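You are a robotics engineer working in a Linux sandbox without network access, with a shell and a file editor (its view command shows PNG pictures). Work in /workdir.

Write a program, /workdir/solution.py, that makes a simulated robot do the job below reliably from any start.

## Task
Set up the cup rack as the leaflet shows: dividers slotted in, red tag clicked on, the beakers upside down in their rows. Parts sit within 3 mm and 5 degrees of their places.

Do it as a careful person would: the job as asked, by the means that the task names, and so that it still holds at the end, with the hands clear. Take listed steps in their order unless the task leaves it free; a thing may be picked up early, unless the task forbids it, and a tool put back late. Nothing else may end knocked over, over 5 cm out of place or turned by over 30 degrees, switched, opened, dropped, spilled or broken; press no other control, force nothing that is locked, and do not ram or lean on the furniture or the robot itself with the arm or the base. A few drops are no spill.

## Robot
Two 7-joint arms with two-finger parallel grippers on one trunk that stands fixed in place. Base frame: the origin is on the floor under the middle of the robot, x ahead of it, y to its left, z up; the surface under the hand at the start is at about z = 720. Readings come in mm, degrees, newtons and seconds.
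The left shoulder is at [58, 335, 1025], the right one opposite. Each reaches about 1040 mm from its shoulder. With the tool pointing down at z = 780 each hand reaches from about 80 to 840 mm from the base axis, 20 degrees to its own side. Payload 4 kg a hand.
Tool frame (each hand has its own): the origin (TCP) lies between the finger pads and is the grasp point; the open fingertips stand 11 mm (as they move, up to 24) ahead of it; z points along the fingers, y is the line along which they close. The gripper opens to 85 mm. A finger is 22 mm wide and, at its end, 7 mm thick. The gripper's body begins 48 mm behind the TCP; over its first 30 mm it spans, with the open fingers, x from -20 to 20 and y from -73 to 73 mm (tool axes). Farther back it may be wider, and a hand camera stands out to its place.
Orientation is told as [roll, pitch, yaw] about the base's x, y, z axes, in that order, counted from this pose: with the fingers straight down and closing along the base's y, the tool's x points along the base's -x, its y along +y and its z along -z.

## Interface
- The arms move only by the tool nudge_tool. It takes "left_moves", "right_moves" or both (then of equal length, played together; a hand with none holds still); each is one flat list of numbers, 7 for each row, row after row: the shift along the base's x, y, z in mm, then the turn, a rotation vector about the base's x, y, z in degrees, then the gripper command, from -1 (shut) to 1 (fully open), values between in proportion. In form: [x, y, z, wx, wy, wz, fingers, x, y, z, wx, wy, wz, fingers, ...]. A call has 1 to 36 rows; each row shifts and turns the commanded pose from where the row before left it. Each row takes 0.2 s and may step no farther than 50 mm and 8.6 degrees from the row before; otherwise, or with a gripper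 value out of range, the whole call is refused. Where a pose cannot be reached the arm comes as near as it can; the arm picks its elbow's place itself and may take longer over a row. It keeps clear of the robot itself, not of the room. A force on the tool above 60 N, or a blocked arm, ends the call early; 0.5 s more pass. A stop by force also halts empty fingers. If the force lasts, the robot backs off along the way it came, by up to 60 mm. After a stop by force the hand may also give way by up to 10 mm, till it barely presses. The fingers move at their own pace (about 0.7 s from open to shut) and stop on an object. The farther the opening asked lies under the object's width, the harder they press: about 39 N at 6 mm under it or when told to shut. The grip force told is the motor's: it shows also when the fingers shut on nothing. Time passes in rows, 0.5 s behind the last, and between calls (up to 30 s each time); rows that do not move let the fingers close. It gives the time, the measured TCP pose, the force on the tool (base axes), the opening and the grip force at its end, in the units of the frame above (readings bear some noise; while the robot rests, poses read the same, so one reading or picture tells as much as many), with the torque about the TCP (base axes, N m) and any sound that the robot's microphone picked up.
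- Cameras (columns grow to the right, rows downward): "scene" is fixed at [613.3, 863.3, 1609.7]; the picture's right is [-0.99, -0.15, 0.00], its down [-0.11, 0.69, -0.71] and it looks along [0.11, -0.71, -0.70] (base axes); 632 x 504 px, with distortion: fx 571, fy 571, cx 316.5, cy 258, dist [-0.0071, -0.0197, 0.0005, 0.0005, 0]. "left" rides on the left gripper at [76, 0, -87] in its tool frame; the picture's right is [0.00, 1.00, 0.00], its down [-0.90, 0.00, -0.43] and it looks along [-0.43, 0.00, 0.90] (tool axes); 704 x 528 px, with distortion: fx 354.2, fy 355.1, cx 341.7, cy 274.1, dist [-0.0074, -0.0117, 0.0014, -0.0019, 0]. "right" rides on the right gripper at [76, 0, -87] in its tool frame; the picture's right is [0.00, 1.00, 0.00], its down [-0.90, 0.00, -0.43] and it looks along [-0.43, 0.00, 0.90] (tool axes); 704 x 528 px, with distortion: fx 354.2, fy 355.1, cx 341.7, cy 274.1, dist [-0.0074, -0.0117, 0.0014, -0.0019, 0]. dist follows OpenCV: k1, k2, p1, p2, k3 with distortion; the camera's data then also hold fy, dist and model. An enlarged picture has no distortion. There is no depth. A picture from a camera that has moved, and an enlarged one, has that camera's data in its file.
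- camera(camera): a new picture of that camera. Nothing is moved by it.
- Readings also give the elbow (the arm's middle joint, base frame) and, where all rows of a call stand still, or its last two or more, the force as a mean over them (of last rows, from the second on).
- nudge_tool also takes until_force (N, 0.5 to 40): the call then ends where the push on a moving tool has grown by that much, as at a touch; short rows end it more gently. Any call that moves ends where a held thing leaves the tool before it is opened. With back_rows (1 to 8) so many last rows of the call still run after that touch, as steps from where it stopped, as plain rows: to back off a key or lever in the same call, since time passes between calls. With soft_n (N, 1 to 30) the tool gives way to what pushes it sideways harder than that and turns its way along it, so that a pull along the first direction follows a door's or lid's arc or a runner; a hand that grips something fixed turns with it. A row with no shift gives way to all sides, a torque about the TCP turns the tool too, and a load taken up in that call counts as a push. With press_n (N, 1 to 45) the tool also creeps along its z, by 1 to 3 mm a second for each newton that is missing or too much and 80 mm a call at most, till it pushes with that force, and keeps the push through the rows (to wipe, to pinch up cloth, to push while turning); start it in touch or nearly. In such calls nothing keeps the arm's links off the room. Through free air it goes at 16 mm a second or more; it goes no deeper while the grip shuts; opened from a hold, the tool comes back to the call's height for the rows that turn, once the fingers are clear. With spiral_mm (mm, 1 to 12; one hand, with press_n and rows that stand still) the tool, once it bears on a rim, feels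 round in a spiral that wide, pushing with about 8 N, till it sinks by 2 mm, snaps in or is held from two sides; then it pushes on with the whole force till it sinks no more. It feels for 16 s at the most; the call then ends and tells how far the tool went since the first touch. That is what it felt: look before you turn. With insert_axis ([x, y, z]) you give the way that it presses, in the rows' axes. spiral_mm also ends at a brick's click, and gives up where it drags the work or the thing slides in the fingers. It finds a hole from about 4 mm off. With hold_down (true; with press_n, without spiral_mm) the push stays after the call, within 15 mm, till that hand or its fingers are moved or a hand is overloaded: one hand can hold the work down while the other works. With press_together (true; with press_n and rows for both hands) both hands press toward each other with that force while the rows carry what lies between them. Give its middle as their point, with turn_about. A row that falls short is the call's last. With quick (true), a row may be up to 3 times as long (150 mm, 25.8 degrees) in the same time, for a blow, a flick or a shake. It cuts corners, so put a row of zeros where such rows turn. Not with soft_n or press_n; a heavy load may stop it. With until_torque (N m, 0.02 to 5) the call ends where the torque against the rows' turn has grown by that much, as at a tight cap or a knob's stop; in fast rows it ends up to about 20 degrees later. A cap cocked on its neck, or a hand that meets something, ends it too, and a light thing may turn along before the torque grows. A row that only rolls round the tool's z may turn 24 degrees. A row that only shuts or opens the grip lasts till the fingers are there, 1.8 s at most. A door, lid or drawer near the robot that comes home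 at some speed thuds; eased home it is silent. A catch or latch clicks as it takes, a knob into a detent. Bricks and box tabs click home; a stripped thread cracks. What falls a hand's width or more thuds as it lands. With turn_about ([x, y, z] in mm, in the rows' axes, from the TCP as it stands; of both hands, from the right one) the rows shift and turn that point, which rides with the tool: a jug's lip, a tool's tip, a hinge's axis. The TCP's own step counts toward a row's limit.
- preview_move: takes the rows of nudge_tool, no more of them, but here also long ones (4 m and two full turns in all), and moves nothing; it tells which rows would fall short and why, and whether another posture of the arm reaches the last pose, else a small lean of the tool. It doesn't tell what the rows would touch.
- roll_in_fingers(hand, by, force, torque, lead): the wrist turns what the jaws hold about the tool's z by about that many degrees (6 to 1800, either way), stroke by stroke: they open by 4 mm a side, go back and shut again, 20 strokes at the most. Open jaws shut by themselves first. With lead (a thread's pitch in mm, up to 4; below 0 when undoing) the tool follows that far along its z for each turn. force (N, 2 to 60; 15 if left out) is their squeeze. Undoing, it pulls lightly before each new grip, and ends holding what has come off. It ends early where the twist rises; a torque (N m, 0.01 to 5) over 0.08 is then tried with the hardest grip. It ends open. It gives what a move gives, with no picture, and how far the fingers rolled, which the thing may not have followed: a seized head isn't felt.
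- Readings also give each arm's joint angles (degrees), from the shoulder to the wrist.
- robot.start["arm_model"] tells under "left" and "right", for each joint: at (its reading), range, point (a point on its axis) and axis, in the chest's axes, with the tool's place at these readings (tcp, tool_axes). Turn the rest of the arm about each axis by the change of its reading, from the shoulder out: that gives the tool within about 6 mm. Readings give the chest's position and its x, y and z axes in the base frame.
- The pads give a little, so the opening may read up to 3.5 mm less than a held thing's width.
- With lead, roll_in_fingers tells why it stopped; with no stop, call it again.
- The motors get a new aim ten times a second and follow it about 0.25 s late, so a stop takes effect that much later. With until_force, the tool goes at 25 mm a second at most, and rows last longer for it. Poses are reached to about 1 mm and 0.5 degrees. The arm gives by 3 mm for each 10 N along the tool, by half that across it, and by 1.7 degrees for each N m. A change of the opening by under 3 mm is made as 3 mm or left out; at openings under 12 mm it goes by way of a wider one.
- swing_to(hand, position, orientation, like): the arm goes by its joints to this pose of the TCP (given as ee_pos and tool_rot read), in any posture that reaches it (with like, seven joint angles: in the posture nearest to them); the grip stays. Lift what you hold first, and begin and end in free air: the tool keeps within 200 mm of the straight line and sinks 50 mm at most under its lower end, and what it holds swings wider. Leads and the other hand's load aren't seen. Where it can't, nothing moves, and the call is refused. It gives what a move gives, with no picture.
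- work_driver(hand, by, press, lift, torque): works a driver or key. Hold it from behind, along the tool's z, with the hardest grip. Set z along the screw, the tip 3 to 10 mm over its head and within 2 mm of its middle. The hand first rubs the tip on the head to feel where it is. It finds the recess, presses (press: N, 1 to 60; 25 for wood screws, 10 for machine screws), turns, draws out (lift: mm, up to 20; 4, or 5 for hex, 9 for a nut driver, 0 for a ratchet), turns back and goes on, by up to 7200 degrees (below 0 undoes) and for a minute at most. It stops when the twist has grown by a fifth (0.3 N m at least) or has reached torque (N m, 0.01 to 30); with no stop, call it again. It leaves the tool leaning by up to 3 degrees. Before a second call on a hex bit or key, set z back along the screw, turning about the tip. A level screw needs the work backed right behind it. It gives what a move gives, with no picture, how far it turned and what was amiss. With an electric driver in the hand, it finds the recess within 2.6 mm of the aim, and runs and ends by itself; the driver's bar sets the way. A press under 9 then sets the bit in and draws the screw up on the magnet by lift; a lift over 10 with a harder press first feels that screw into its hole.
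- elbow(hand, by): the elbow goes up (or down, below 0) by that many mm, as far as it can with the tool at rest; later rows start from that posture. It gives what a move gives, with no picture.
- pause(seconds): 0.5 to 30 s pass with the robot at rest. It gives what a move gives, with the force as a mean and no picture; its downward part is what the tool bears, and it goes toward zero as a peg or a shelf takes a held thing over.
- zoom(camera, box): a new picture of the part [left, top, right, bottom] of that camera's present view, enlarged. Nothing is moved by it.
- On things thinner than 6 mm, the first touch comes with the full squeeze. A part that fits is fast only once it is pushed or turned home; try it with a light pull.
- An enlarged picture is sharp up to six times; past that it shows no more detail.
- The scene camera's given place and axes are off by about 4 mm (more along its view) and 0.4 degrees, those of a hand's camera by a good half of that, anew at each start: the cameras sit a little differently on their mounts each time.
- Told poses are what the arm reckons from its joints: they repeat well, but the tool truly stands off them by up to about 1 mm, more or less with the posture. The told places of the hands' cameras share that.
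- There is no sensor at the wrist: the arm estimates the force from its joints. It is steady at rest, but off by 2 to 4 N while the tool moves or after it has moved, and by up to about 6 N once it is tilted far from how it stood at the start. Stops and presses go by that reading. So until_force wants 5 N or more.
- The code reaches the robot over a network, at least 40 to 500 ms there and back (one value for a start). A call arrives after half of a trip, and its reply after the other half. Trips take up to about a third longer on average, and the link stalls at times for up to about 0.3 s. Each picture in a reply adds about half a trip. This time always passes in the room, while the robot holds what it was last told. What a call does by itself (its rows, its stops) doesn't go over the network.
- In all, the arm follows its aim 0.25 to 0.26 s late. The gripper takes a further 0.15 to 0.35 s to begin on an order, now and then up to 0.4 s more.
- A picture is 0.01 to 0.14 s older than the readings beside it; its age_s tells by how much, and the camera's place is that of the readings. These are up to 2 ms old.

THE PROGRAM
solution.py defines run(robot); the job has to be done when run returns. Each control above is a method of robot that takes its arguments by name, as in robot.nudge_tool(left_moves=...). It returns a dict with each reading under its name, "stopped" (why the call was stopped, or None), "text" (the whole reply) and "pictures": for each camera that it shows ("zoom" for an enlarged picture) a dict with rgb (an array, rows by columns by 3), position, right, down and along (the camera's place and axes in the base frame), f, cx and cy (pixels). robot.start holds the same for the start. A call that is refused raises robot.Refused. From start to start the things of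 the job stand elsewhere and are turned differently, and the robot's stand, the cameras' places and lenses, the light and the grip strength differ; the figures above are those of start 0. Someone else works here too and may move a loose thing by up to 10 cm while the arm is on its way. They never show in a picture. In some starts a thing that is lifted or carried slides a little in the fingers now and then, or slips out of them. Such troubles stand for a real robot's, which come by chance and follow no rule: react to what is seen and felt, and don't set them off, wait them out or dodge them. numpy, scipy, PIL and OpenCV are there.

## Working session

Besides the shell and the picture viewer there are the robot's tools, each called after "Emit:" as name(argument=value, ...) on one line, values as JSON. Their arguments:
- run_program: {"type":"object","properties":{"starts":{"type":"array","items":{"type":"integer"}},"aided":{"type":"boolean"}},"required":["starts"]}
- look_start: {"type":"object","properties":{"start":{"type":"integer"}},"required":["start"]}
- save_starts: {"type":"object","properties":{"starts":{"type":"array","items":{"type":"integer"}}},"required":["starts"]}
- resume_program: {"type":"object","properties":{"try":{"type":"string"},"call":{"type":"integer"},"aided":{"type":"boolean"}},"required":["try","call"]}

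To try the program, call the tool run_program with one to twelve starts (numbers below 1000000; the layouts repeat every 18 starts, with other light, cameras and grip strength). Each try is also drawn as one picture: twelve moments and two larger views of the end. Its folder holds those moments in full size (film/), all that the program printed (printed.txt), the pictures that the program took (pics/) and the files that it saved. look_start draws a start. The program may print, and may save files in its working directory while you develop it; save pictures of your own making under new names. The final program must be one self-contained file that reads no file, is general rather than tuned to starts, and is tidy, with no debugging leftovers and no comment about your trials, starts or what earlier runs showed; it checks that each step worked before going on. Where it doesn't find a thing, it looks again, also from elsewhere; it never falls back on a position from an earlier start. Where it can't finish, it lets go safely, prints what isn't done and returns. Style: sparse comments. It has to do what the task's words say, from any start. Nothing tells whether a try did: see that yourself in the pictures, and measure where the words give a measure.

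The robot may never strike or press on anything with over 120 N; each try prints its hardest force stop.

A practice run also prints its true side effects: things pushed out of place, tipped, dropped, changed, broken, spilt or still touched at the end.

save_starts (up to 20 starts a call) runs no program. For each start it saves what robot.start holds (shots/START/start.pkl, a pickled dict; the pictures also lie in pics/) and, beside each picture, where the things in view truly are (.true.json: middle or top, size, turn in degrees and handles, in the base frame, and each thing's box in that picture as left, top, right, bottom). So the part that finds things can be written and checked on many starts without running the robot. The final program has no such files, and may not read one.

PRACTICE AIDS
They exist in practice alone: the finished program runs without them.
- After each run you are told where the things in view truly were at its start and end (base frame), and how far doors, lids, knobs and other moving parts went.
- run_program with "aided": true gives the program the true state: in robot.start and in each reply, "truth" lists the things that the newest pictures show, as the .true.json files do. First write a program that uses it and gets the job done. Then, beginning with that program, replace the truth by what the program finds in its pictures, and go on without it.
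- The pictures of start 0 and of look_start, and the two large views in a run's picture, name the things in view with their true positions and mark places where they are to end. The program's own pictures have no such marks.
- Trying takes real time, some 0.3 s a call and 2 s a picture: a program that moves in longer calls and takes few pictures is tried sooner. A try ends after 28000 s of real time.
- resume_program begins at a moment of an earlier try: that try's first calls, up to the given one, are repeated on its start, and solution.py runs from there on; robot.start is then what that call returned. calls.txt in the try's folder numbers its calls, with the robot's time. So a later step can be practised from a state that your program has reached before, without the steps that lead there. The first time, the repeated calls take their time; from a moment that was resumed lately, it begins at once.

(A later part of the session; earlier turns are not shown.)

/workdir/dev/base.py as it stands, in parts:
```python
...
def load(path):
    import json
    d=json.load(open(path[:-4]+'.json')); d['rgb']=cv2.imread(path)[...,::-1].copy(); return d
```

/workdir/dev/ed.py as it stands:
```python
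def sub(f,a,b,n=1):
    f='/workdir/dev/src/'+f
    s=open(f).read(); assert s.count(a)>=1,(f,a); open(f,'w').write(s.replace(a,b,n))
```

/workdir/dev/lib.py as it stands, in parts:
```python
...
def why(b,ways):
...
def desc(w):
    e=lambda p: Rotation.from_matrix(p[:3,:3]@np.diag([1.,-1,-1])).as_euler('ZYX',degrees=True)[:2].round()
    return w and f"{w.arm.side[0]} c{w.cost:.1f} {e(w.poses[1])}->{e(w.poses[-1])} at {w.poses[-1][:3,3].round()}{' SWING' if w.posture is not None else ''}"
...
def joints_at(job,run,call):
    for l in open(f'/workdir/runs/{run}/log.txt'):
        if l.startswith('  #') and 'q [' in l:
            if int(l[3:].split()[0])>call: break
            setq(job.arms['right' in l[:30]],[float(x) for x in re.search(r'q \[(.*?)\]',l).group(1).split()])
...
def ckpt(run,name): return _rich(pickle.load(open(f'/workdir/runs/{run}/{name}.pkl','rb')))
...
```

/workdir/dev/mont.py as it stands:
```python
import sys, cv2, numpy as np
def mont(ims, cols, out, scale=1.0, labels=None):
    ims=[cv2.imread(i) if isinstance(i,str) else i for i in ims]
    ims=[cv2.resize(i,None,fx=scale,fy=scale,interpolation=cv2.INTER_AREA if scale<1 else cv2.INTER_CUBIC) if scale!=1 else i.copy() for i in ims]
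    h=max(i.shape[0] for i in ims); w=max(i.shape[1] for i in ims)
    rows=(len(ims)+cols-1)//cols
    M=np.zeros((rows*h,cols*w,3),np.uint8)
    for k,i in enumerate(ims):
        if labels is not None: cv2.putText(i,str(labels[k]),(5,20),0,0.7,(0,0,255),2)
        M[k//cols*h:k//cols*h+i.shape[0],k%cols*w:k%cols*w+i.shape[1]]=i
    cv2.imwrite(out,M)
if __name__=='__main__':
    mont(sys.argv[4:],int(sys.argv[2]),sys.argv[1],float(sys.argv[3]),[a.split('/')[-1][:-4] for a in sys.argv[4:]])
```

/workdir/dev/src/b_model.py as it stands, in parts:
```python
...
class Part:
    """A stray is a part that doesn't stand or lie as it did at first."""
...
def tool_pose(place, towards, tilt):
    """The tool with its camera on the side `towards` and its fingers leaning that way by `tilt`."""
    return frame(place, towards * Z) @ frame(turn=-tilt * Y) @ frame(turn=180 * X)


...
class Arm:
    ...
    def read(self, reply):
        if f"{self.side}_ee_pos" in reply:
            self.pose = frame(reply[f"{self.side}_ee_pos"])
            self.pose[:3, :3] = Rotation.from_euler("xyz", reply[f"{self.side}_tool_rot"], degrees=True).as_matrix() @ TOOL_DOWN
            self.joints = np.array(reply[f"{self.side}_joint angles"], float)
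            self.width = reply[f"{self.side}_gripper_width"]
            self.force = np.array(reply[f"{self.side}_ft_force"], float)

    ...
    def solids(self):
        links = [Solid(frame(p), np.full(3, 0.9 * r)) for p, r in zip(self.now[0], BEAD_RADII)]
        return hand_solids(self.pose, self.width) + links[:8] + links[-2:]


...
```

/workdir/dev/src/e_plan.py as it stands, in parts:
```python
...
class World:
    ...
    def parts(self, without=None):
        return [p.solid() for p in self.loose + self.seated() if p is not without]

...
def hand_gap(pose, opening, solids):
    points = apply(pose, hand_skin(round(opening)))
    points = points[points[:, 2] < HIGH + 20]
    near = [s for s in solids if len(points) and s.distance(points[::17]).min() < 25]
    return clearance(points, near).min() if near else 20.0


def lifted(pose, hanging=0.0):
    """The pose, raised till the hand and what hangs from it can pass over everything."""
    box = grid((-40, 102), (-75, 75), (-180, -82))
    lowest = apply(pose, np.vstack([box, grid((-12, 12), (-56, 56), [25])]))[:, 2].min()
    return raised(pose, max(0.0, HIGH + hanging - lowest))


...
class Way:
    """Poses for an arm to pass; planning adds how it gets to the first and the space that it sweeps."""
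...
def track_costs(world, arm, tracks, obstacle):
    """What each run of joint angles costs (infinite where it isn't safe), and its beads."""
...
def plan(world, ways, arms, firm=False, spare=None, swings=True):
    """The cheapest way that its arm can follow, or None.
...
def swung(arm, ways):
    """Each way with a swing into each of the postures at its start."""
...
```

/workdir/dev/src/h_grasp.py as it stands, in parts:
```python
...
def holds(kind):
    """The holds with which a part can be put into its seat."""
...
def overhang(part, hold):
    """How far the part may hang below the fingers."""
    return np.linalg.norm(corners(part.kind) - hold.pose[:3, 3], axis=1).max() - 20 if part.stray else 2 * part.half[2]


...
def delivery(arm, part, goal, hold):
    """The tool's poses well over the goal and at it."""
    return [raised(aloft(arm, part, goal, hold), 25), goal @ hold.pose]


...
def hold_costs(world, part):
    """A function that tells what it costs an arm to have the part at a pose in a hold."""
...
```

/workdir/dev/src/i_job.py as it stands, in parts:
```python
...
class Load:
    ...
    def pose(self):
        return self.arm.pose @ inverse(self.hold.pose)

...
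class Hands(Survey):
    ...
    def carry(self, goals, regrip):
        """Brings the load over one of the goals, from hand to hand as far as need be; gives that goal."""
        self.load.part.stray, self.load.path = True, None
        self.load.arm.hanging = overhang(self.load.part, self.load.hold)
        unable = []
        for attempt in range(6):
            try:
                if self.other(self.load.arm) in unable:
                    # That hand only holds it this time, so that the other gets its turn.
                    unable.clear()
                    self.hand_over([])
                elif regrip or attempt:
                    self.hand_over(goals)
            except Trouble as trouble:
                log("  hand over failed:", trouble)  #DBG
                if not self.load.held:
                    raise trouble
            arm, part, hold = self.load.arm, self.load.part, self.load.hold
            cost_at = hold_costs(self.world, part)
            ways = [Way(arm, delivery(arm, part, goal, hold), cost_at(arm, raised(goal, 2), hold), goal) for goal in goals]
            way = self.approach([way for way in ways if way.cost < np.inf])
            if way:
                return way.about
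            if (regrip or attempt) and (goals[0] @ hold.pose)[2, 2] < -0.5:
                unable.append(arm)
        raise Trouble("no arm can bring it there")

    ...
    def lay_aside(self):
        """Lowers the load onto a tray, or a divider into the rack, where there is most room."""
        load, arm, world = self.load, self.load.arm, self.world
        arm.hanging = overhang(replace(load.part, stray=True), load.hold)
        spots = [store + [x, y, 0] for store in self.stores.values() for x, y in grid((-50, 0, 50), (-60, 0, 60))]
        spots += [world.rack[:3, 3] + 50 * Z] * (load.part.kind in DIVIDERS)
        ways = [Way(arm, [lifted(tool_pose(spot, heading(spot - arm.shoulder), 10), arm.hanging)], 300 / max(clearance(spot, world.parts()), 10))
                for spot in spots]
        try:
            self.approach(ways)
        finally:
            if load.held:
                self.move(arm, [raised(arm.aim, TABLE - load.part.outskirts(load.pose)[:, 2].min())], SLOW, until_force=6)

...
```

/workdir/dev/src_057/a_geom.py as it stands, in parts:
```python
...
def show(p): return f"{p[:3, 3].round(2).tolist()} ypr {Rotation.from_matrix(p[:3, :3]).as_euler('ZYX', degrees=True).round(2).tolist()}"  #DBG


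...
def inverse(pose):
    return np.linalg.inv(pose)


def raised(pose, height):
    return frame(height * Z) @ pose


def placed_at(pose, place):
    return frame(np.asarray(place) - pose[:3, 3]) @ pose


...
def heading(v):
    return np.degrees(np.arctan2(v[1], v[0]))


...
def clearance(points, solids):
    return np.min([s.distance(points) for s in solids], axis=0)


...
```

```bash
cd /workdir; grep -v "study\|shares\|noted\|  rack" runs/059_start429/log.txt | cut -c1-190 | sed -n 8,75p; grep -n "hand over\|^  #1[1-8]" runs/058_start420/log.txt | cut -c1-170 | head -70
```

```text
     [627.73, -277.45, 732.79] ypr [-40.08, 0.07, -53.67] ['0.98 6.3', '0.98 -1.9']
  #11 713.1 move left 3 rows to [ 680.7 -121.1  894.7] off [ 1.4 -0.  -0.3] 0.32 w 85.2 F [ 0.  -0.3  1.6] q [ 36.  55.  11.  52. -24.  52.  28.]   
     [627.27, -277.78, 732.66] ypr [-40.09, 0.16, -53.82] ['0.99 8.6', '0.99 -2.6']
found short [627.27, -277.78, 733.89] ypr [-40.09, 0.16, -53.82] stray mouth -130.21517819663458
  #13 735.8 move left 10 rows to [454.2 107.8 980. ] off [ 0.4 -0.3 -1.1] 0.32 w 85.2 F [-0.3  0.1  1.7] q [ 46.  17.  22. 102.  -9.  53.   9.]   
  #14 738.7 move right 7 rows to [ 553.  -215.3  845. ] off [ 1.  -0.6 -0.1] 0.18 w 20.1 F [ 0.9 -0.3 -0.6] q [ 10.  39.  -4.  90.   4.  51. -56.]   
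  #15 739.9 move left 1 rows to [454.2 107.8 980. ] off [ 1.1 -0.4 -1.5] 0.23 w 85.2 F [1.1 0.3 0.8] q [ 46.  17.  22. 101.  -9.  53.   9.]   
take short right cost 20.4 [627.27, -277.78, 733.89] ypr [-40.09, 0.16, -53.82] -> [628.07, -279.23, 733.77] ypr [-40.31, 0.16, -53.82] share 0.98 hold [-97.06, -7.47, 5.47] ypr [-0.13, -0.1
  #17 741.7 move right 2 rows to [ 554.1 -216.5  773.3] off [ 0.5 -0.3 -0.3] 0.31 w 48.8 F [ 0.9 -1.1 -1.4] q [ 11.  46.  -4.  93.   4.  41. -56.]   
  #18 743.9 move right 7 rows to [ 553.7 -216.2  742.1] off [ 0.4 -0.6  0.6] 0.18 w 48.8 F [-0.4 -1.4  1.6] q [ 11.  49.  -3.  94.   4.  37. -56.] {'until_force': 8}  
  #19 745.5 move right 1 rows to [ 553.7 -216.2  742.1] off [ 0.3 -0.3  1.8] 0.11 w 26.0 F [-0.3 -1.1  3.9] q [ 11.  49.  -3.  94.   4.  38. -56.]   
  #20 747.3 move right 1 rows to [ 553.7 -216.2  742.1] off [ 0.8 -0.7  2.1] 0.11 w 2.7 F [-1.  -1.8  5.7] q [ 11.  49.  -3.  94.   4.  38. -56.]   
  gripped at 747.3
  #21 750.3 move right 11 rows to [ 554.1 -216.5  793.3] off [-0.6 -0.2  0.9] 0.21 w 2.7 F [-1.8 -0.6 -1.8] q [ 11.  44.  -3.  93.   3.  44. -56.] {'until_force': 25}  
  #22 753.0 move right 10 rows to [ 554.1 -216.5 1024.6] off [-0.4 -0.7  0.5] 0.11 w 2.7 F [ 0.4 -1.1 -2.2] q [ 10.  28.  -5.  73.   2.  79. -55.]   
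  #23 754.0 move right 1 rows to [ 553.  -215.3 1024.6] off [-0.  -0.2  0.2] 0.01 w 2.7 F [-0.3 -0.9 -1.5] q [ 10.  28.  -5.  73.   2.  79. -55.]   
  #24 755.2 move left 1 rows to [454.2 107.8 980. ] off [ 1.1 -0.4 -1.4] 0.32 w 85.2 F [ 0.8 -0.1  1.8] q [ 46.  17.  22. 101.  -9.  53.   9.]   
hand over [450.0, -0.0, 1080.33] ypr [131.86, -19.16, -32.62] [17.32, -0.0, 24.32] ypr [180.0, -45.0, 180.0]
  #25 760.4 move left 7 rows to [ 239.5   29.7 1150. ] off [ 1.7 -0.8 -1.8] 0.36 w 85.2 F [ 0.9 -0.9  1.8] q [63. -2.  4. 91. -0. 82.  2.]   
  #26 766.8 move right 28 rows to [ 510.2  -69.4 1050.9] off [ 0.6 -0.7 -0.8] 0.52 w 2.7 F [ 1.6 -1.3  1. ] q [-31.  27. -63.  99.  -4.  40. 106.]   
  #27 768.8 move left 6 rows to [ 414.8   37.4 1227.9] off [ 3.2  0.  -1.6] 0.76 w 85.2 F [1.2 0.2 1. ] q [ 49.  10.  22.  66. -15.  90.  42.]   
  #28 769.9 move left 1 rows to [ 414.8   37.4 1227.9] off [-1.6 -0.1  0.3] 0.49 w 85.2 F [ 0.8 -1.   1.5] q [ 50.   8.  22.  68. -14.  88.  41.]   
  in the air [-0.84, -0.19, 0.18] ypr [0.15, -0.59, -0.23] 0.9919354838709677
  notches 0.8 -0.6
  #31 775.9 move left 8 rows to [ 402.6    1.1 1149.2] off [-1.3  0.2  1.2] 0.36 w 31.6 F [-0.9  0.4 -0.1] q [71.  4.  9. 95. 33. 61. -6.] {'until_force': 8}  
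  #32 779.1 move left 12 rows to [ 437.1   -3.9 1104.4] off [-1.2  0.8  1.5] 0.30 w 31.6 F [-0.9  0.7  0.4] q [67.  8. 11. 99. 33. 52. -6.] {'until_force': 8}  
  #33 780.9 move left 1 rows to [ 437.1   -3.9 1104.4] off [-1.5  0.7  1.4] 0.28 w 2.7 F [-0.7  0.6  0.3] q [67.  8. 11. 99. 33. 52. -6.]   
  #34 782.4 move right 1 rows to [ 510.2  -69.4 1050.9] off [ 0.7 -0.8 -0.4] 0.35 w 29.9 F [ 1.7 -0.3  1.3] q [-31.  27. -62.  99.  -4.  40. 106.]   
  #35 784.4 move right 6 rows to [ 497.3 -103.5 1098.6] off [ 0.2 -0.8 -0.6] 0.27 w 29.9 F [ 2.6 -0.7  0.2] q [-42.  23. -69.  96.  -8.  49. 110.]   
  #36 785.6 move right 2 rows to [ 486.5 -131.8 1138.3] off [ 0.2 -0.6 -1.6] 0.39 w 29.9 F [ 2.   0.1 -1.2] q [-51.  20. -74.  92. -12.  58. 113.]   
  #37 793.5 move right 31 rows to [ 404.1 -624.8  980. ] off [0.5 0.1 1.2] 0.23 w 29.9 F [ 1.4 -0.7 -0.3] q [-64.  19. -30. 100.  13.  54. -11.]   
  #38 799.1 move left 23 rows to [ 610.4 -391.4  867.4] off [-2.2 -0.   3.4] 0.33 w 2.7 F [ 0.1 -0.7  2.2] q [ 57.  68.   5.  40.   9.  28. -18.]   
  #39 800.0 move left 1 rows to [ 610.4 -391.4  867.4] off [ 0.2 -0.4 -1.4] 0.47 w 2.7 F [-0.8  0.1  1.1] q [ 56.  68.   4.  40.   8.  27. -17.]   
  side view (array([ 398.4, -464.9, 1116.1]), np.float64(9.9)) now False 5.8
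  #40 806.0 move right 17 rows to [ 398.4 -464.9 1116.1] off [-0.6 -0.2 -0.4] 0.36 w 85.2 F [ 3.1 -0.7  1.8] q [-79.  -9. -23. 113. -43.  67.  85.]   
  held [0.02, -0.6, -1.11] ypr [0.12, -0.55, -0.35] share 0.97 views 2
  notches 1.2 -0.3
  #43 812.0 move left 4 rows to [ 606.8 -390.   831.6] off [ 0.   0.2 -1. ] 0.19 w 2.7 F [-0.1 -0.6  2.3] q [ 58.  69.   9.  49.   9.  14. -22.]   
  #44 816.1 move left 17 rows to [ 607.2 -390.5  771. ] off [ 0.4 -0.4  2.8] 0.37 w 2.7 F [1.4 0.4 4.3] q [ 57.  75.   6.  42.   9.  18. -20.] {'until_force': 8}  
  height 0.8114457239377089
  #45 817.3 move left 2 rows to [ 607.2 -390.5  765. ] off [ 0.8 -0.9  7.9] 0.34 w 2.7 F [-0.4  1.6  8.5] q [ 57.  75.   7.  42.   9.  18. -20.] {'until_force': 18}  
  #46 818.5 move left 2 rows to [ 607.2 -390.5  771.4] off [ 0.9 -0.8  1.4] 0.54 w 2.7 F [-0.6  1.7  6.2] q [ 57.  75.   7.  43.   9.  17. -21.]   
  #47 820.5 move left 1 rows to [ 607.2 -390.5  771.4] off [ 0.8 -0.4  1.2] 0.63 w 20.1 F [-0.3 -0.7 -0.4] q [ 57.  75.   7.  43.   9.  17. -21.]   
  #48 821.9 move left 3 rows to [ 607.3 -390.2  801.4] off [ 0.4  0.3 -1.7] 0.24 w 20.1 F [-0.6  0.1  0.5] q [ 57.  72.   6.  43.   9.  20. -20.]   
  #49 823.6 move left 1 rows to [ 607.3 -390.2  846.4] off [-0.4 -0.6 -1.4] 0.30 w 20.1 F [ 0.1 -0.6  0.6] q [ 57.  69.   5.  43.   8.  23. -19.]   
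seated left short divider [0.04, -0.03, 0.7] ypr [-0.06, -0.41, -0.22] share 0.80
  #52 832.7 move left 14 rows to [454.2 107.8 980. ] off [ 1.1 -1.  -3. ] 0.49 w 20.1 F [-0.1 -0.9  1. ] q [ 26.  17.  -4. 101.   1.  52.   0.]   
  #53 836.3 move right 14 rows to [ 284.4 -725.2  980. ] off [-0.5 -1.2 -0.8] 0.39 w 85.2 F [ 0.4  1.3 -0.4] q [-74.  18. -17. 100.   6.  53.  -5.]   
17:  #12 325.6 move right 11 rows to [540.9  59.1 897.1] off [0.3 0.2 1. ] 0.37 w 84.8 F [-0.9  0.3  2.2] q [ 22.  38. -26. 119. -28. -32.  33.]   
21:  #14 347.4 move right 24 rows to [ 506.5 -412.5  980. ] off [-1.4  1.3  0.9] 0.32 w 84.8 F [-0.5  0.1 -0.1] q [ 29.  21.  54. 102. -23.  56.  22.]   
22:  #15 349.4 move left 6 rows to [757.9 240.2 847.3] off [0.  1.2 0.5] 0.32 w 19.5 F [ 0.3 -1.2 -0.4] q [ 20.  55.  28.  62. -26.  54.   7.]   
24:  #17 351.3 move left 2 rows to [757.9 239.6 799.7] off [-0.4  2.2 -0.5] 0.29 w 19.5 F [ 1.  -1.5 -1.3] q [ 20.  58.  27.  64. -28.  48.   9.]   
25:  #18 353.5 move left 7 rows to [758.2 238.  769.7] off [ 0.2  1.9 -0.4] 0.36 w 19.5 F [-1.  -0.4 -0.5] q [ 20.  61.  26.  65. -29.  45.   9.] {'until_force': 8}  
146:hand over [555.47, -2.14, 954.45] ypr [-129.26, -14.97, -148.37] [83.05, 0.0, -22.38] ypr [180.0, 35.0, -0.0]
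155:  #110 604.6 move left 1 rows to [555.6   0.9 957. ] off [ 0.3  0.  -1.5] 0.31 w 30.0 F [ 0.5 -0.2 -0.1] q [ 39.  29.  24. 100. -58.  40. -34.]   
156:  #111 606.7 move left 6 rows to [ 539.7   31.1 1006.3] off [-0.7  0.4 -1.3] 0.31 w 30.0 F [ 0.   0.8 -1.3] q [ 40.  22.  27. 100. -52.  46. -38.]   
157:  #112 608.1 move left 2 rows to [ 526.4   56.3 1047.4] off [ 0.   0.2 -1.3] 0.32 w 30.0 F [-0.2  0.6 -2. ] q [ 40.  16.  29. 100. -46.  50. -42.]   
158:  #113 611.6 move left 9 rows to [ 405.   396.1 1150. ] off [ 0.1  0.2 -1.1] 0.45 w 30.0 F [ 0.3 -1.8 -1.1] q [27. -4. 35. 92.  3. 81. -2.]   
159:  #114 613.5 move left 1 rows to [ 405.   396.1 1150. ] off [ 0.1  0.4 -1.1] 0.45 w 30.0 F [ 0.1 -1.4 -1.1] q [27. -4. 35. 92.  3. 81. -2.]   
160:hand over [450.0, -0.0, 1015.94] ypr [139.6, -31.03, 95.43] [19.57, -0.0, 21.74] ypr [180.0, -53.0, 180.0]
161:  #117 638.4 move right 80 rows to [ 382.8   29.2 1060.8] off [-5.8 -3.   3.4] 0.57 w 3.2 F [-0.7  0.9  3.5] q [ 40.  18. -48. 133. -76. -70. -74.]   
162:  #118 639.7 move right 2 rows to [ 382.8   29.2 1060.8] off [ 0.   0.2 -0. ] 0.10 w 3.2 F [-2.   0.5  3.9] q [ 39.  19. -48. 133. -75. -70. -75.]   
163:  #119 642.0 move left 7 rows to [ 462.4  114.6 1120.6] off [ 0.7  0.  -1.3] 0.34 w 85.2 F [-1.9  1.9 -0.7] q [ 27.  19.  36.  88. -51.  92. -12.]   
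166:  #122 649.2 move left 7 rows to [ 438.2   78.  1044.7] off [-0.4  0.8 -1. ] 0.40 w 32.5 F [ 0.2  5.1 -0.8] q [ 20.  22.  33. 125. -83.  82.  31.] {'until_force': 8} 
167:  #123 652.4 move left 12 rows to [ 447.2   26.3 1023.2] off [-0.   0.4 -1.3] 0.40 w 32.5 F [-0.7  3.6 -0.1] q [ 26.  26.  29. 125. -91.  76.  32.] {'until_force': 8}
168:  #124 654.2 move left 1 rows to [ 447.2   26.3 1023.2] off [ 0.4  0.3 -0.4] 0.63 w 3.2 F [0.5 2.3 1.8] q [ 26.  26.  29. 125. -92.  77.  33.]   
169:  #125 655.7 move right 1 rows to [ 382.8   29.2 1060.8] off [-0.3 -0.   0.7] 0.38 w 30.0 F [-1.1  1.7  3.8] q [ 39.  19. -48. 133. -75. -70. -75.]   
170:  #126 657.7 move right 6 rows to [ 330.4    9.7 1082.6] off [0.  0.1 0.6] 0.38 w 30.0 F [-1.3  1.   2.3] q [ 44.  12. -52. 135. -86. -71. -72.]   
171:  #127 659.0 move right 2 rows to [ 286.7   -6.5 1100.7] off [-0.   0.  -0.4] 0.38 w 30.0 F [-0.9  0.4  2.7] q [ 48.   6. -56. 134. -96. -73. -69.]   
172:hand over [555.47, -2.14, 979.24] ypr [123.88, -55.93, 111.64] [79.35, 0.0, -22.85] ypr [180.0, 25.0, -0.0]
173:  #128 668.2 move left 7 rows to [562.7  22.5 989.6] off [ 0.1  1.2 -1.9] 0.41 w 2.8 F [-1.2  2.9 -1.4] q [ 22.  44.  30.  85. -76.  88. -14.]   
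174:  #129 670.3 move right 6 rows to [ 392.9  -11.3 1076.3] off [ 0.5 -0.6 -0.3] 0.57 w 84.8 F [-1.   1.   2.1] q [  46.   24.  -45.  137.  -75.  -88. -105.]   
177:  #132 675.9 move right 12 rows to [ 484.3   -6.4 1079.8] off [-0.5 -0.1 -0.4] 0.35 w 32.5 F [-1.   0.   2.8] q [  3.   6. -37. 124. -44.  -7. -96.] {'until_force': 8
178:  #133 679.1 move right 12 rows to [ 522.3   21.9 1049. ] off [ 0.6  0.3 -0.6] 0.32 w 32.5 F [-1.   0.9  2. ] q [  8.  17. -36. 120. -45. -15. -93.] {'until_force': 8
179:  #134 680.8 move right 1 rows to [ 522.3   21.9 1049. ] off [ 0.   0.4 -0.9] 0.41 w 2.8 F [-2.8  1.1  2. ] q [  8.  16. -36. 120. -45. -15. -93.]   
180:  #135 682.2 move left 1 rows to [562.7  22.5 989.6] off [-0.   1.  -1.3] 0.52 w 30.0 F [-2.9  2.5 -1.1] q [ 22.  44.  30.  85. -76.  88. -14.]   
181:  #136 684.3 move left 6 rows to [ 568.9   72.8 1021.9] off [-0.2  1.2 -1. ] 0.52 w 30.0 F [-1.7  2.2  0.3] q [ 17.  42.  30.  82. -73.  93. -16.]   
182:  #137 685.5 move left 2 rows to [ 574.1  114.6 1048.7] off [ 0.3  1.3 -0.4] 0.52 w 30.0 F [-1.4  2.6 -1.1] q [ 13.  41.  32.  78. -71.  99. -17.]   
183:  #138 689.2 move left 13 rows to [ 405.   396.1 1150. ] off [ 0.6  1.8 -0.5] 0.45 w 30.0 F [-0.5 -2.1 -0.3] q [31. -4. 39. 92.  3. 81. -2.]   
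184:  #139 690.4 move left 1 rows to [ 405.   396.1 1150. ] off [ 0.6  1.8 -0.5] 0.39 w 30.0 F [ 0.5 -1.7  0.3] q [31. -4. 39. 92.  3. 82. -2.]   
185:hand over [647.76, -4.02, 985.2] ypr [-90.02, -5.15, -179.59] [-75.34, -0.0, -22.67] ypr [0.0, 15.0, -0.0]
186:  #140 700.6 move right 34 rows to [ 648.   -80.  1013.1] off [-0.6  0.4  0.3] 0.76 w 2.8 F [0.1 0.5 0.3] q [ -6.  53. -58.  50.  26.  82.  55.]   
187:  #141 704.9 move left 16 rows to [ 581.9  111.8 1106.2] off [ 1.5  1.5 -0.2] 0.30 w 85.2 F [-2.1 -0.5 -0.6] q [ 38.  12.  24.  94. -21.  41.  80.]   
190:  #144 710.4 move left 9 rows to [ 649.7   92.9 1054.5] off [ 0.4  1.3 -0.5] 0.28 w 32.0 F [ 0.1 -0.7  0.5] q [ 19.  45.  20.  42. -34.  93.  83.] {'until_force': 8} 
191:  #145 713.6 move left 12 rows to [ 648.6   73.  1001.6] off [ 0.   0.5 -0.1] 0.20 w 32.0 F [-1.   1.3 -0.2] q [ 22.  46.  19.  50. -34.  85.  85.] {'until_force': 8}
192:  #146 715.5 move left 1 rows to [ 648.6   73.  1001.6] off [0.1 0.7 0.1] 0.28 w 3.2 F [-1.   1.  -0.2] q [ 22.  46.  19.  50. -34.  85.  85.]   
193:  #147 717.1 move right 1 rows to [ 648.   -80.  1013.1] off [-0.5  0.4  0.5] 0.67 w 30.0 F [ 1.5  0.1 -0.2] q [ -6.  53. -58.  51.  26.  81.  55.]   
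194:  #148 719.2 move right 6 rows to [ 647.3 -100.6 1069.4] off [-0.1  0.8  0.7] 0.60 w 30.0 F [-0.3  0.6 -0.2] q [ -5.  51. -58.  42.  25.  90.  58.]   
195:  #149 720.4 move right 2 rows to [ 646.8 -117.9 1116.4] off [-0.1  0.8  0.2] 0.68 w 30.0 F [ 0.7  0.2 -1.9] q [ -3.  50. -57.  32.  24.  99.  60.]   
196:  #150 725.0 move right 17 rows to [ 331.4 -109.4 1150. ] off [-0.3  0.7  0.5] 0.70 w 30.0 F [0.9 0.4 0.5] q [-26.  -3. -60.  90.  -4.  81.   6.]   
197:  #151 728.6 move right 12 rows to [ 408.  -395.2 1150. ] off [-1.3  1.3  1.1] 0.42 w 30.0 F [-0.5 -0.6 -0.6] q [-50.  -2. -38.  89.  -2.  82.   3.]   
198:hand over [555.47, -2.14, 1019.61] ypr [-122.45, -4.34, -150.37] [79.35, 0.0, -22.85] ypr [180.0, 25.0, -0.0]
199:  #152 735.4 move left 9 rows to [ 587.1   67.8 1032.5] off [0.5 1.1 0.4] 0.30 w 2.8 F [ 0.2 -0.5 -1. ] q [ 18.  25.   8.  88. -41.  54. 136.]   
200:  #153 738.6 move right 11 rows to [ 488.8  -97.1 1169.5] off [-0.7  1.3  0.8] 0.44 w 85.2 F [ 0.8 -0.5  0.2] q [-15.  23. -58.  68.  12.  83.  31.]   
203:  #156 744.0 move right 8 rows to [ 474.6  -63.3 1090.7] off [-1.1  1.4  1.7] 0.31 w 31.5 F [-0.5  0.2  2. ] q [  3.  10. -50. 101.  41.  52.  -5.] {'until_force': 8}
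204:  #157 747.3 move right 12 rows to [ 507.3  -60.5 1044.6] off [-1.1  1.   2.3] 0.36 w 31.5 F [-1.7  1.1  2.1] q [  6.  17. -46. 103.  49.  47. -12.] {'until_force': 8
205:  #158 748.9 move right 1 rows to [ 507.3  -60.5 1044.6] off [-1.3  0.9  2.4] 0.23 w 3.2 F [-1.9  1.   1.9] q [  6.  17. -46. 103.  49.  47. -12.]   
206:  #159 750.5 move left 1 rows to [ 587.1   67.8 1032.5] off [ 0.5  1.  -0.1] 0.41 w 30.0 F [ 0.   0.1 -1. ] q [ 17.  25.   8.  88. -41.  54. 136.]   
207:  #160 752.6 move left 6 rows to [ 573.6   99.6 1081.6] off [-0.2  1.4  0.3] 0.30 w 30.0 F [-1.  -1.1 -0.8] q [ 14.  20.   9.  86. -39.  62. 134.]   
208:  #161 753.9 move left 2 rows to [ 562.3  126.1 1122.5] off [-0.3  1.4  0.2] 0.42 w 30.0 F [0.2 1.  0.6] q [ 12.  17.  10.  82. -37.  68. 133.]   
209:  #162 759.1 move left 21 rows to [ 405.   396.1 1150. ] off [-0.2  2.3 -0.3] 0.42 w 30.0 F [ 0.9 -2.6 -1.2] q [ 6. -3. 17. 91.  1. 81.  0.]   
210:  #163 760.2 move left 1 rows to [ 405.   396.1 1150. ] off [-0.1  1.8 -0.2] 0.40 w 30.0 F [ 0.9 -2.7 -1.2] q [ 6. -3. 17. 91.  1. 81.  0.]   
211:hand over [555.47, -2.14, 941.64] ypr [108.22, -79.87, -168.18] [17.32, -0.0, 29.32] ypr [180.0, -45.0, 180.0]
212:  #164 769.0 move right 26 rows to [ 562.3   -9.7 1024. ] off [-2.  -0.9  3.5] 0.58 w 2.8 F [ 1.6 -0.5 -2.2] q [ -5.  58. -41.  50. -20.  89. -83.]   
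213:  #165 770.1 move right 1 rows to [ 562.3   -9.7 1024. ] off [ 0.1  0.8 -1. ] 0.23 w 2.8 F [ 0.4 -0.4 -1.6] q [ -5.  59. -41.  50. -20.  89. -82.]   
214:  #166 775.5 move left 22 rows to [ 552.5  139.1 1016. ] off [-0.8  1.9 -0.4] 0.19 w 85.2 F [-1.9  4.4 -2.3] q [  1.  40.  16.  86. -65.  92. -70.]   
217:  #169 781.0 move left 6 rows to [519.1  63.1 987.1] off [-1.3  0.9 -1.1] 0.11 w 32.0 F [ 1.   1.7 -0.4] q [ 19.  22.  15. 121. -91.  48. -52.] {'until_force': 8}  
218:  #170 784.2 move left 12 rows to [540.6  21.9 954. ] off [-1.4  1.5 -0.7] 0.11 w 32.0 F [ 0.3  1.6 -1.3] q [ 22.  28.  13. 118. -99.  45. -47.] {'until_force': 8}  
219:  #171 785.8 move left 1 rows to [540.6  21.9 954. ] off [-1.2  1.8 -0.9] 0.41 w 3.2 F [ 1.3  1.9 -0.6] q [  22.   28.   13.  118. -100.   45.  -47.]   
220:  #172 787.3 move right 1 rows to [ 562.3   -9.7 1024. ] off [-0.6  1.  -0.7] 0.06 w 30.0 F [ 0.   0.1 -1.6] q [ -5.  59. -41.  50. -20.  89. -82.]   
221:  #173 789.4 move right 6 rows to [ 587.7  -51.8 1058.4] off [-0.7  0.4 -1.5] 0.06 w 30.0 F [ 0.2 -1.2 -1.1] q [ -5.  60. -40.  38. -20. 100. -84.]   
222:  #174 791.0 move right 3 rows to [ 608.8  -86.8 1087.1] off [-1.   0.7 -1.1] 0.15 w 30.0 F [ 0.4 -0.7 -2.1] q [ -4.  64. -40.  22. -20. 112. -87.]   
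223:  #175 796.2 move right 20 rows to [ 366.4 -159.4 1150. ] off [-0.4  0.7 -1.8] 0.40 w 30.0 F [ 0.2  0.3 -0.2] q [-28.  -2. -54.  90.  -2.  82.   4.]   
224:  #176 803.1 move left 29 rows to [694.   62.2 872.7] off [-1.5  2.5 -1. ] 0.56 w 2.8 F [-0.1 -1.4 -0.2] q [ 58.  49.  40.  97.  -3.   5. -40.]   
226:  #177 809.5 move right 25 rows to [632.9 -98.1 873.1] off [ 0.9  0.2 -0.7] 0.58 w 85.2 F [-0.7  0.9  1.9] q [ 13.  45.   5. 124.  32. -55. -10.]   
231:  #180 815.7 move left 3 rows to [691.9  61.9 835. ] off [-0.8  2.4 -1.4] 0.48 w 2.8 F [ 0.1 -3.2 -0.3] q [ 62.  56.  43. 101.  -6.  -6. -42.]   
232:  #181 816.8 move left 1 rows to [692.6  60.1 835. ] off [-0.3  2.  -0.9] 0.54 w 2.8 F [-1.5 -1.7 -1.4] q [ 62.  56.  43. 100.  -7.  -6. -42.]   
233:  #182 821.5 move left 17 rows to [693.4  60.2 774.2] off [-0.3  1.4  2.3] 0.45 w 2.8 F [ 0.6 -1.3  0.2] q [ 57.  60.  37.  97.  -7.  -6. -42.] {'until_force': 8} sto
```

```bash
cd /workdir && cat > /tmp/t58.py <<'E'
exec(open('/workdir/dev/lib.py').read())
run='058_start420'
job=ckpt(run,'trouble_078'); w=job.world; job.load=None
joints_at(job,run,127)
w.loose=[p for p in w.loose if p.kind!='short']
seat=[s for s in w.seats if not s.filled][0]; print(seat.name, show(w.rack))
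part=Part('short',np.eye(4),True)
hold=min(holds('short'),key=lambda h: np.linalg.norm(h.pose[:3,3]-[19.57,0,21.74])+abs(h.pose[0,2]+0.8)*10)
print(show(hold.pose))
goals=job.goals(seat); arm=job.arms[0]; arm.hanging=overhang(part,hold); print(arm.hanging)
cost_at=hold_costs(w,part)
for g in goals:
    print(cost_at(arm,g,hold),cost_at(arm,raised(g,2),hold),hand_gap(g@hold.pose,hold.opening,w.solids()))
    ways=[Way(arm,delivery(arm,part,g,hold),0,g)]
    why(job,ways)
    print(desc(plan(w,ways,job.arms)))
    t,tr,re_=swung(arm,ways)
    if t: print('swings',re_,track_costs(w,arm,tr,job.arms[1].now)[0].round(1))
E
python3 /tmp/t58.py
```

```text
left short divider [713.7, -5.13, 717.53] ypr [-86.74, 0.27, 0.16]
[19.57, -0.0, 21.74] ypr [180.0, -53.0, 180.0]
106.95735718179279
inf inf -0.9332996982900459
None
inf inf -0.9332996982899974
left [690.  62. 865.] 0 reach True cost 2.0 near 19 slack 20 room 121 trunk 77 step 9 [ 51.  60.  23. 100. -48. -24.   3.]
left [690.  62. 865.] 1 reach True cost 2.4 near -8 slack 20 room 121 trunk 84 step 8 [ 56.  62.  32. 101. -40. -19. -11.]
l c3.5 [  3. -53.]->[  3. -53.] at [690.  62. 769.]
swings [False False False False False False False  True False False False False False False False False False False False False] [3.  3.2 3.  2.1 2.6 2.9 2.4 2.3 2.4 3.  2.1 2.5 2.2 3.5 1.8 1.8 2.  2.8 1.8 1.8]
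```

```bash
cd /workdir && python3 - <<'E'
exec(open('dev/ed.py').read())
sub('i_job.py','''        for attempt in range(6):''','''        for attempt in range(10):''')
sub('i_job.py','''        ways = [Way(arm, [lifted(tool_pose(spot, heading(spot - arm.shoulder), 10), arm.hanging)], 300 / max(clearance(spot, world.parts()), 10))
                for spot in spots]
''','''        poses = [placed_at(tool_pose(spot, heading(spot - arm.shoulder), 10) @ inverse(load.hold.pose), spot) for spot in spots]
        ways = [Way(arm, [lifted(pose @ load.hold.pose, arm.hanging)], 300 / max(clearance(pose[:3, 3], world.parts()), 10)) for pose in poses]
''')
E
python3 dev/build.py
```

```text
2602 lines
```

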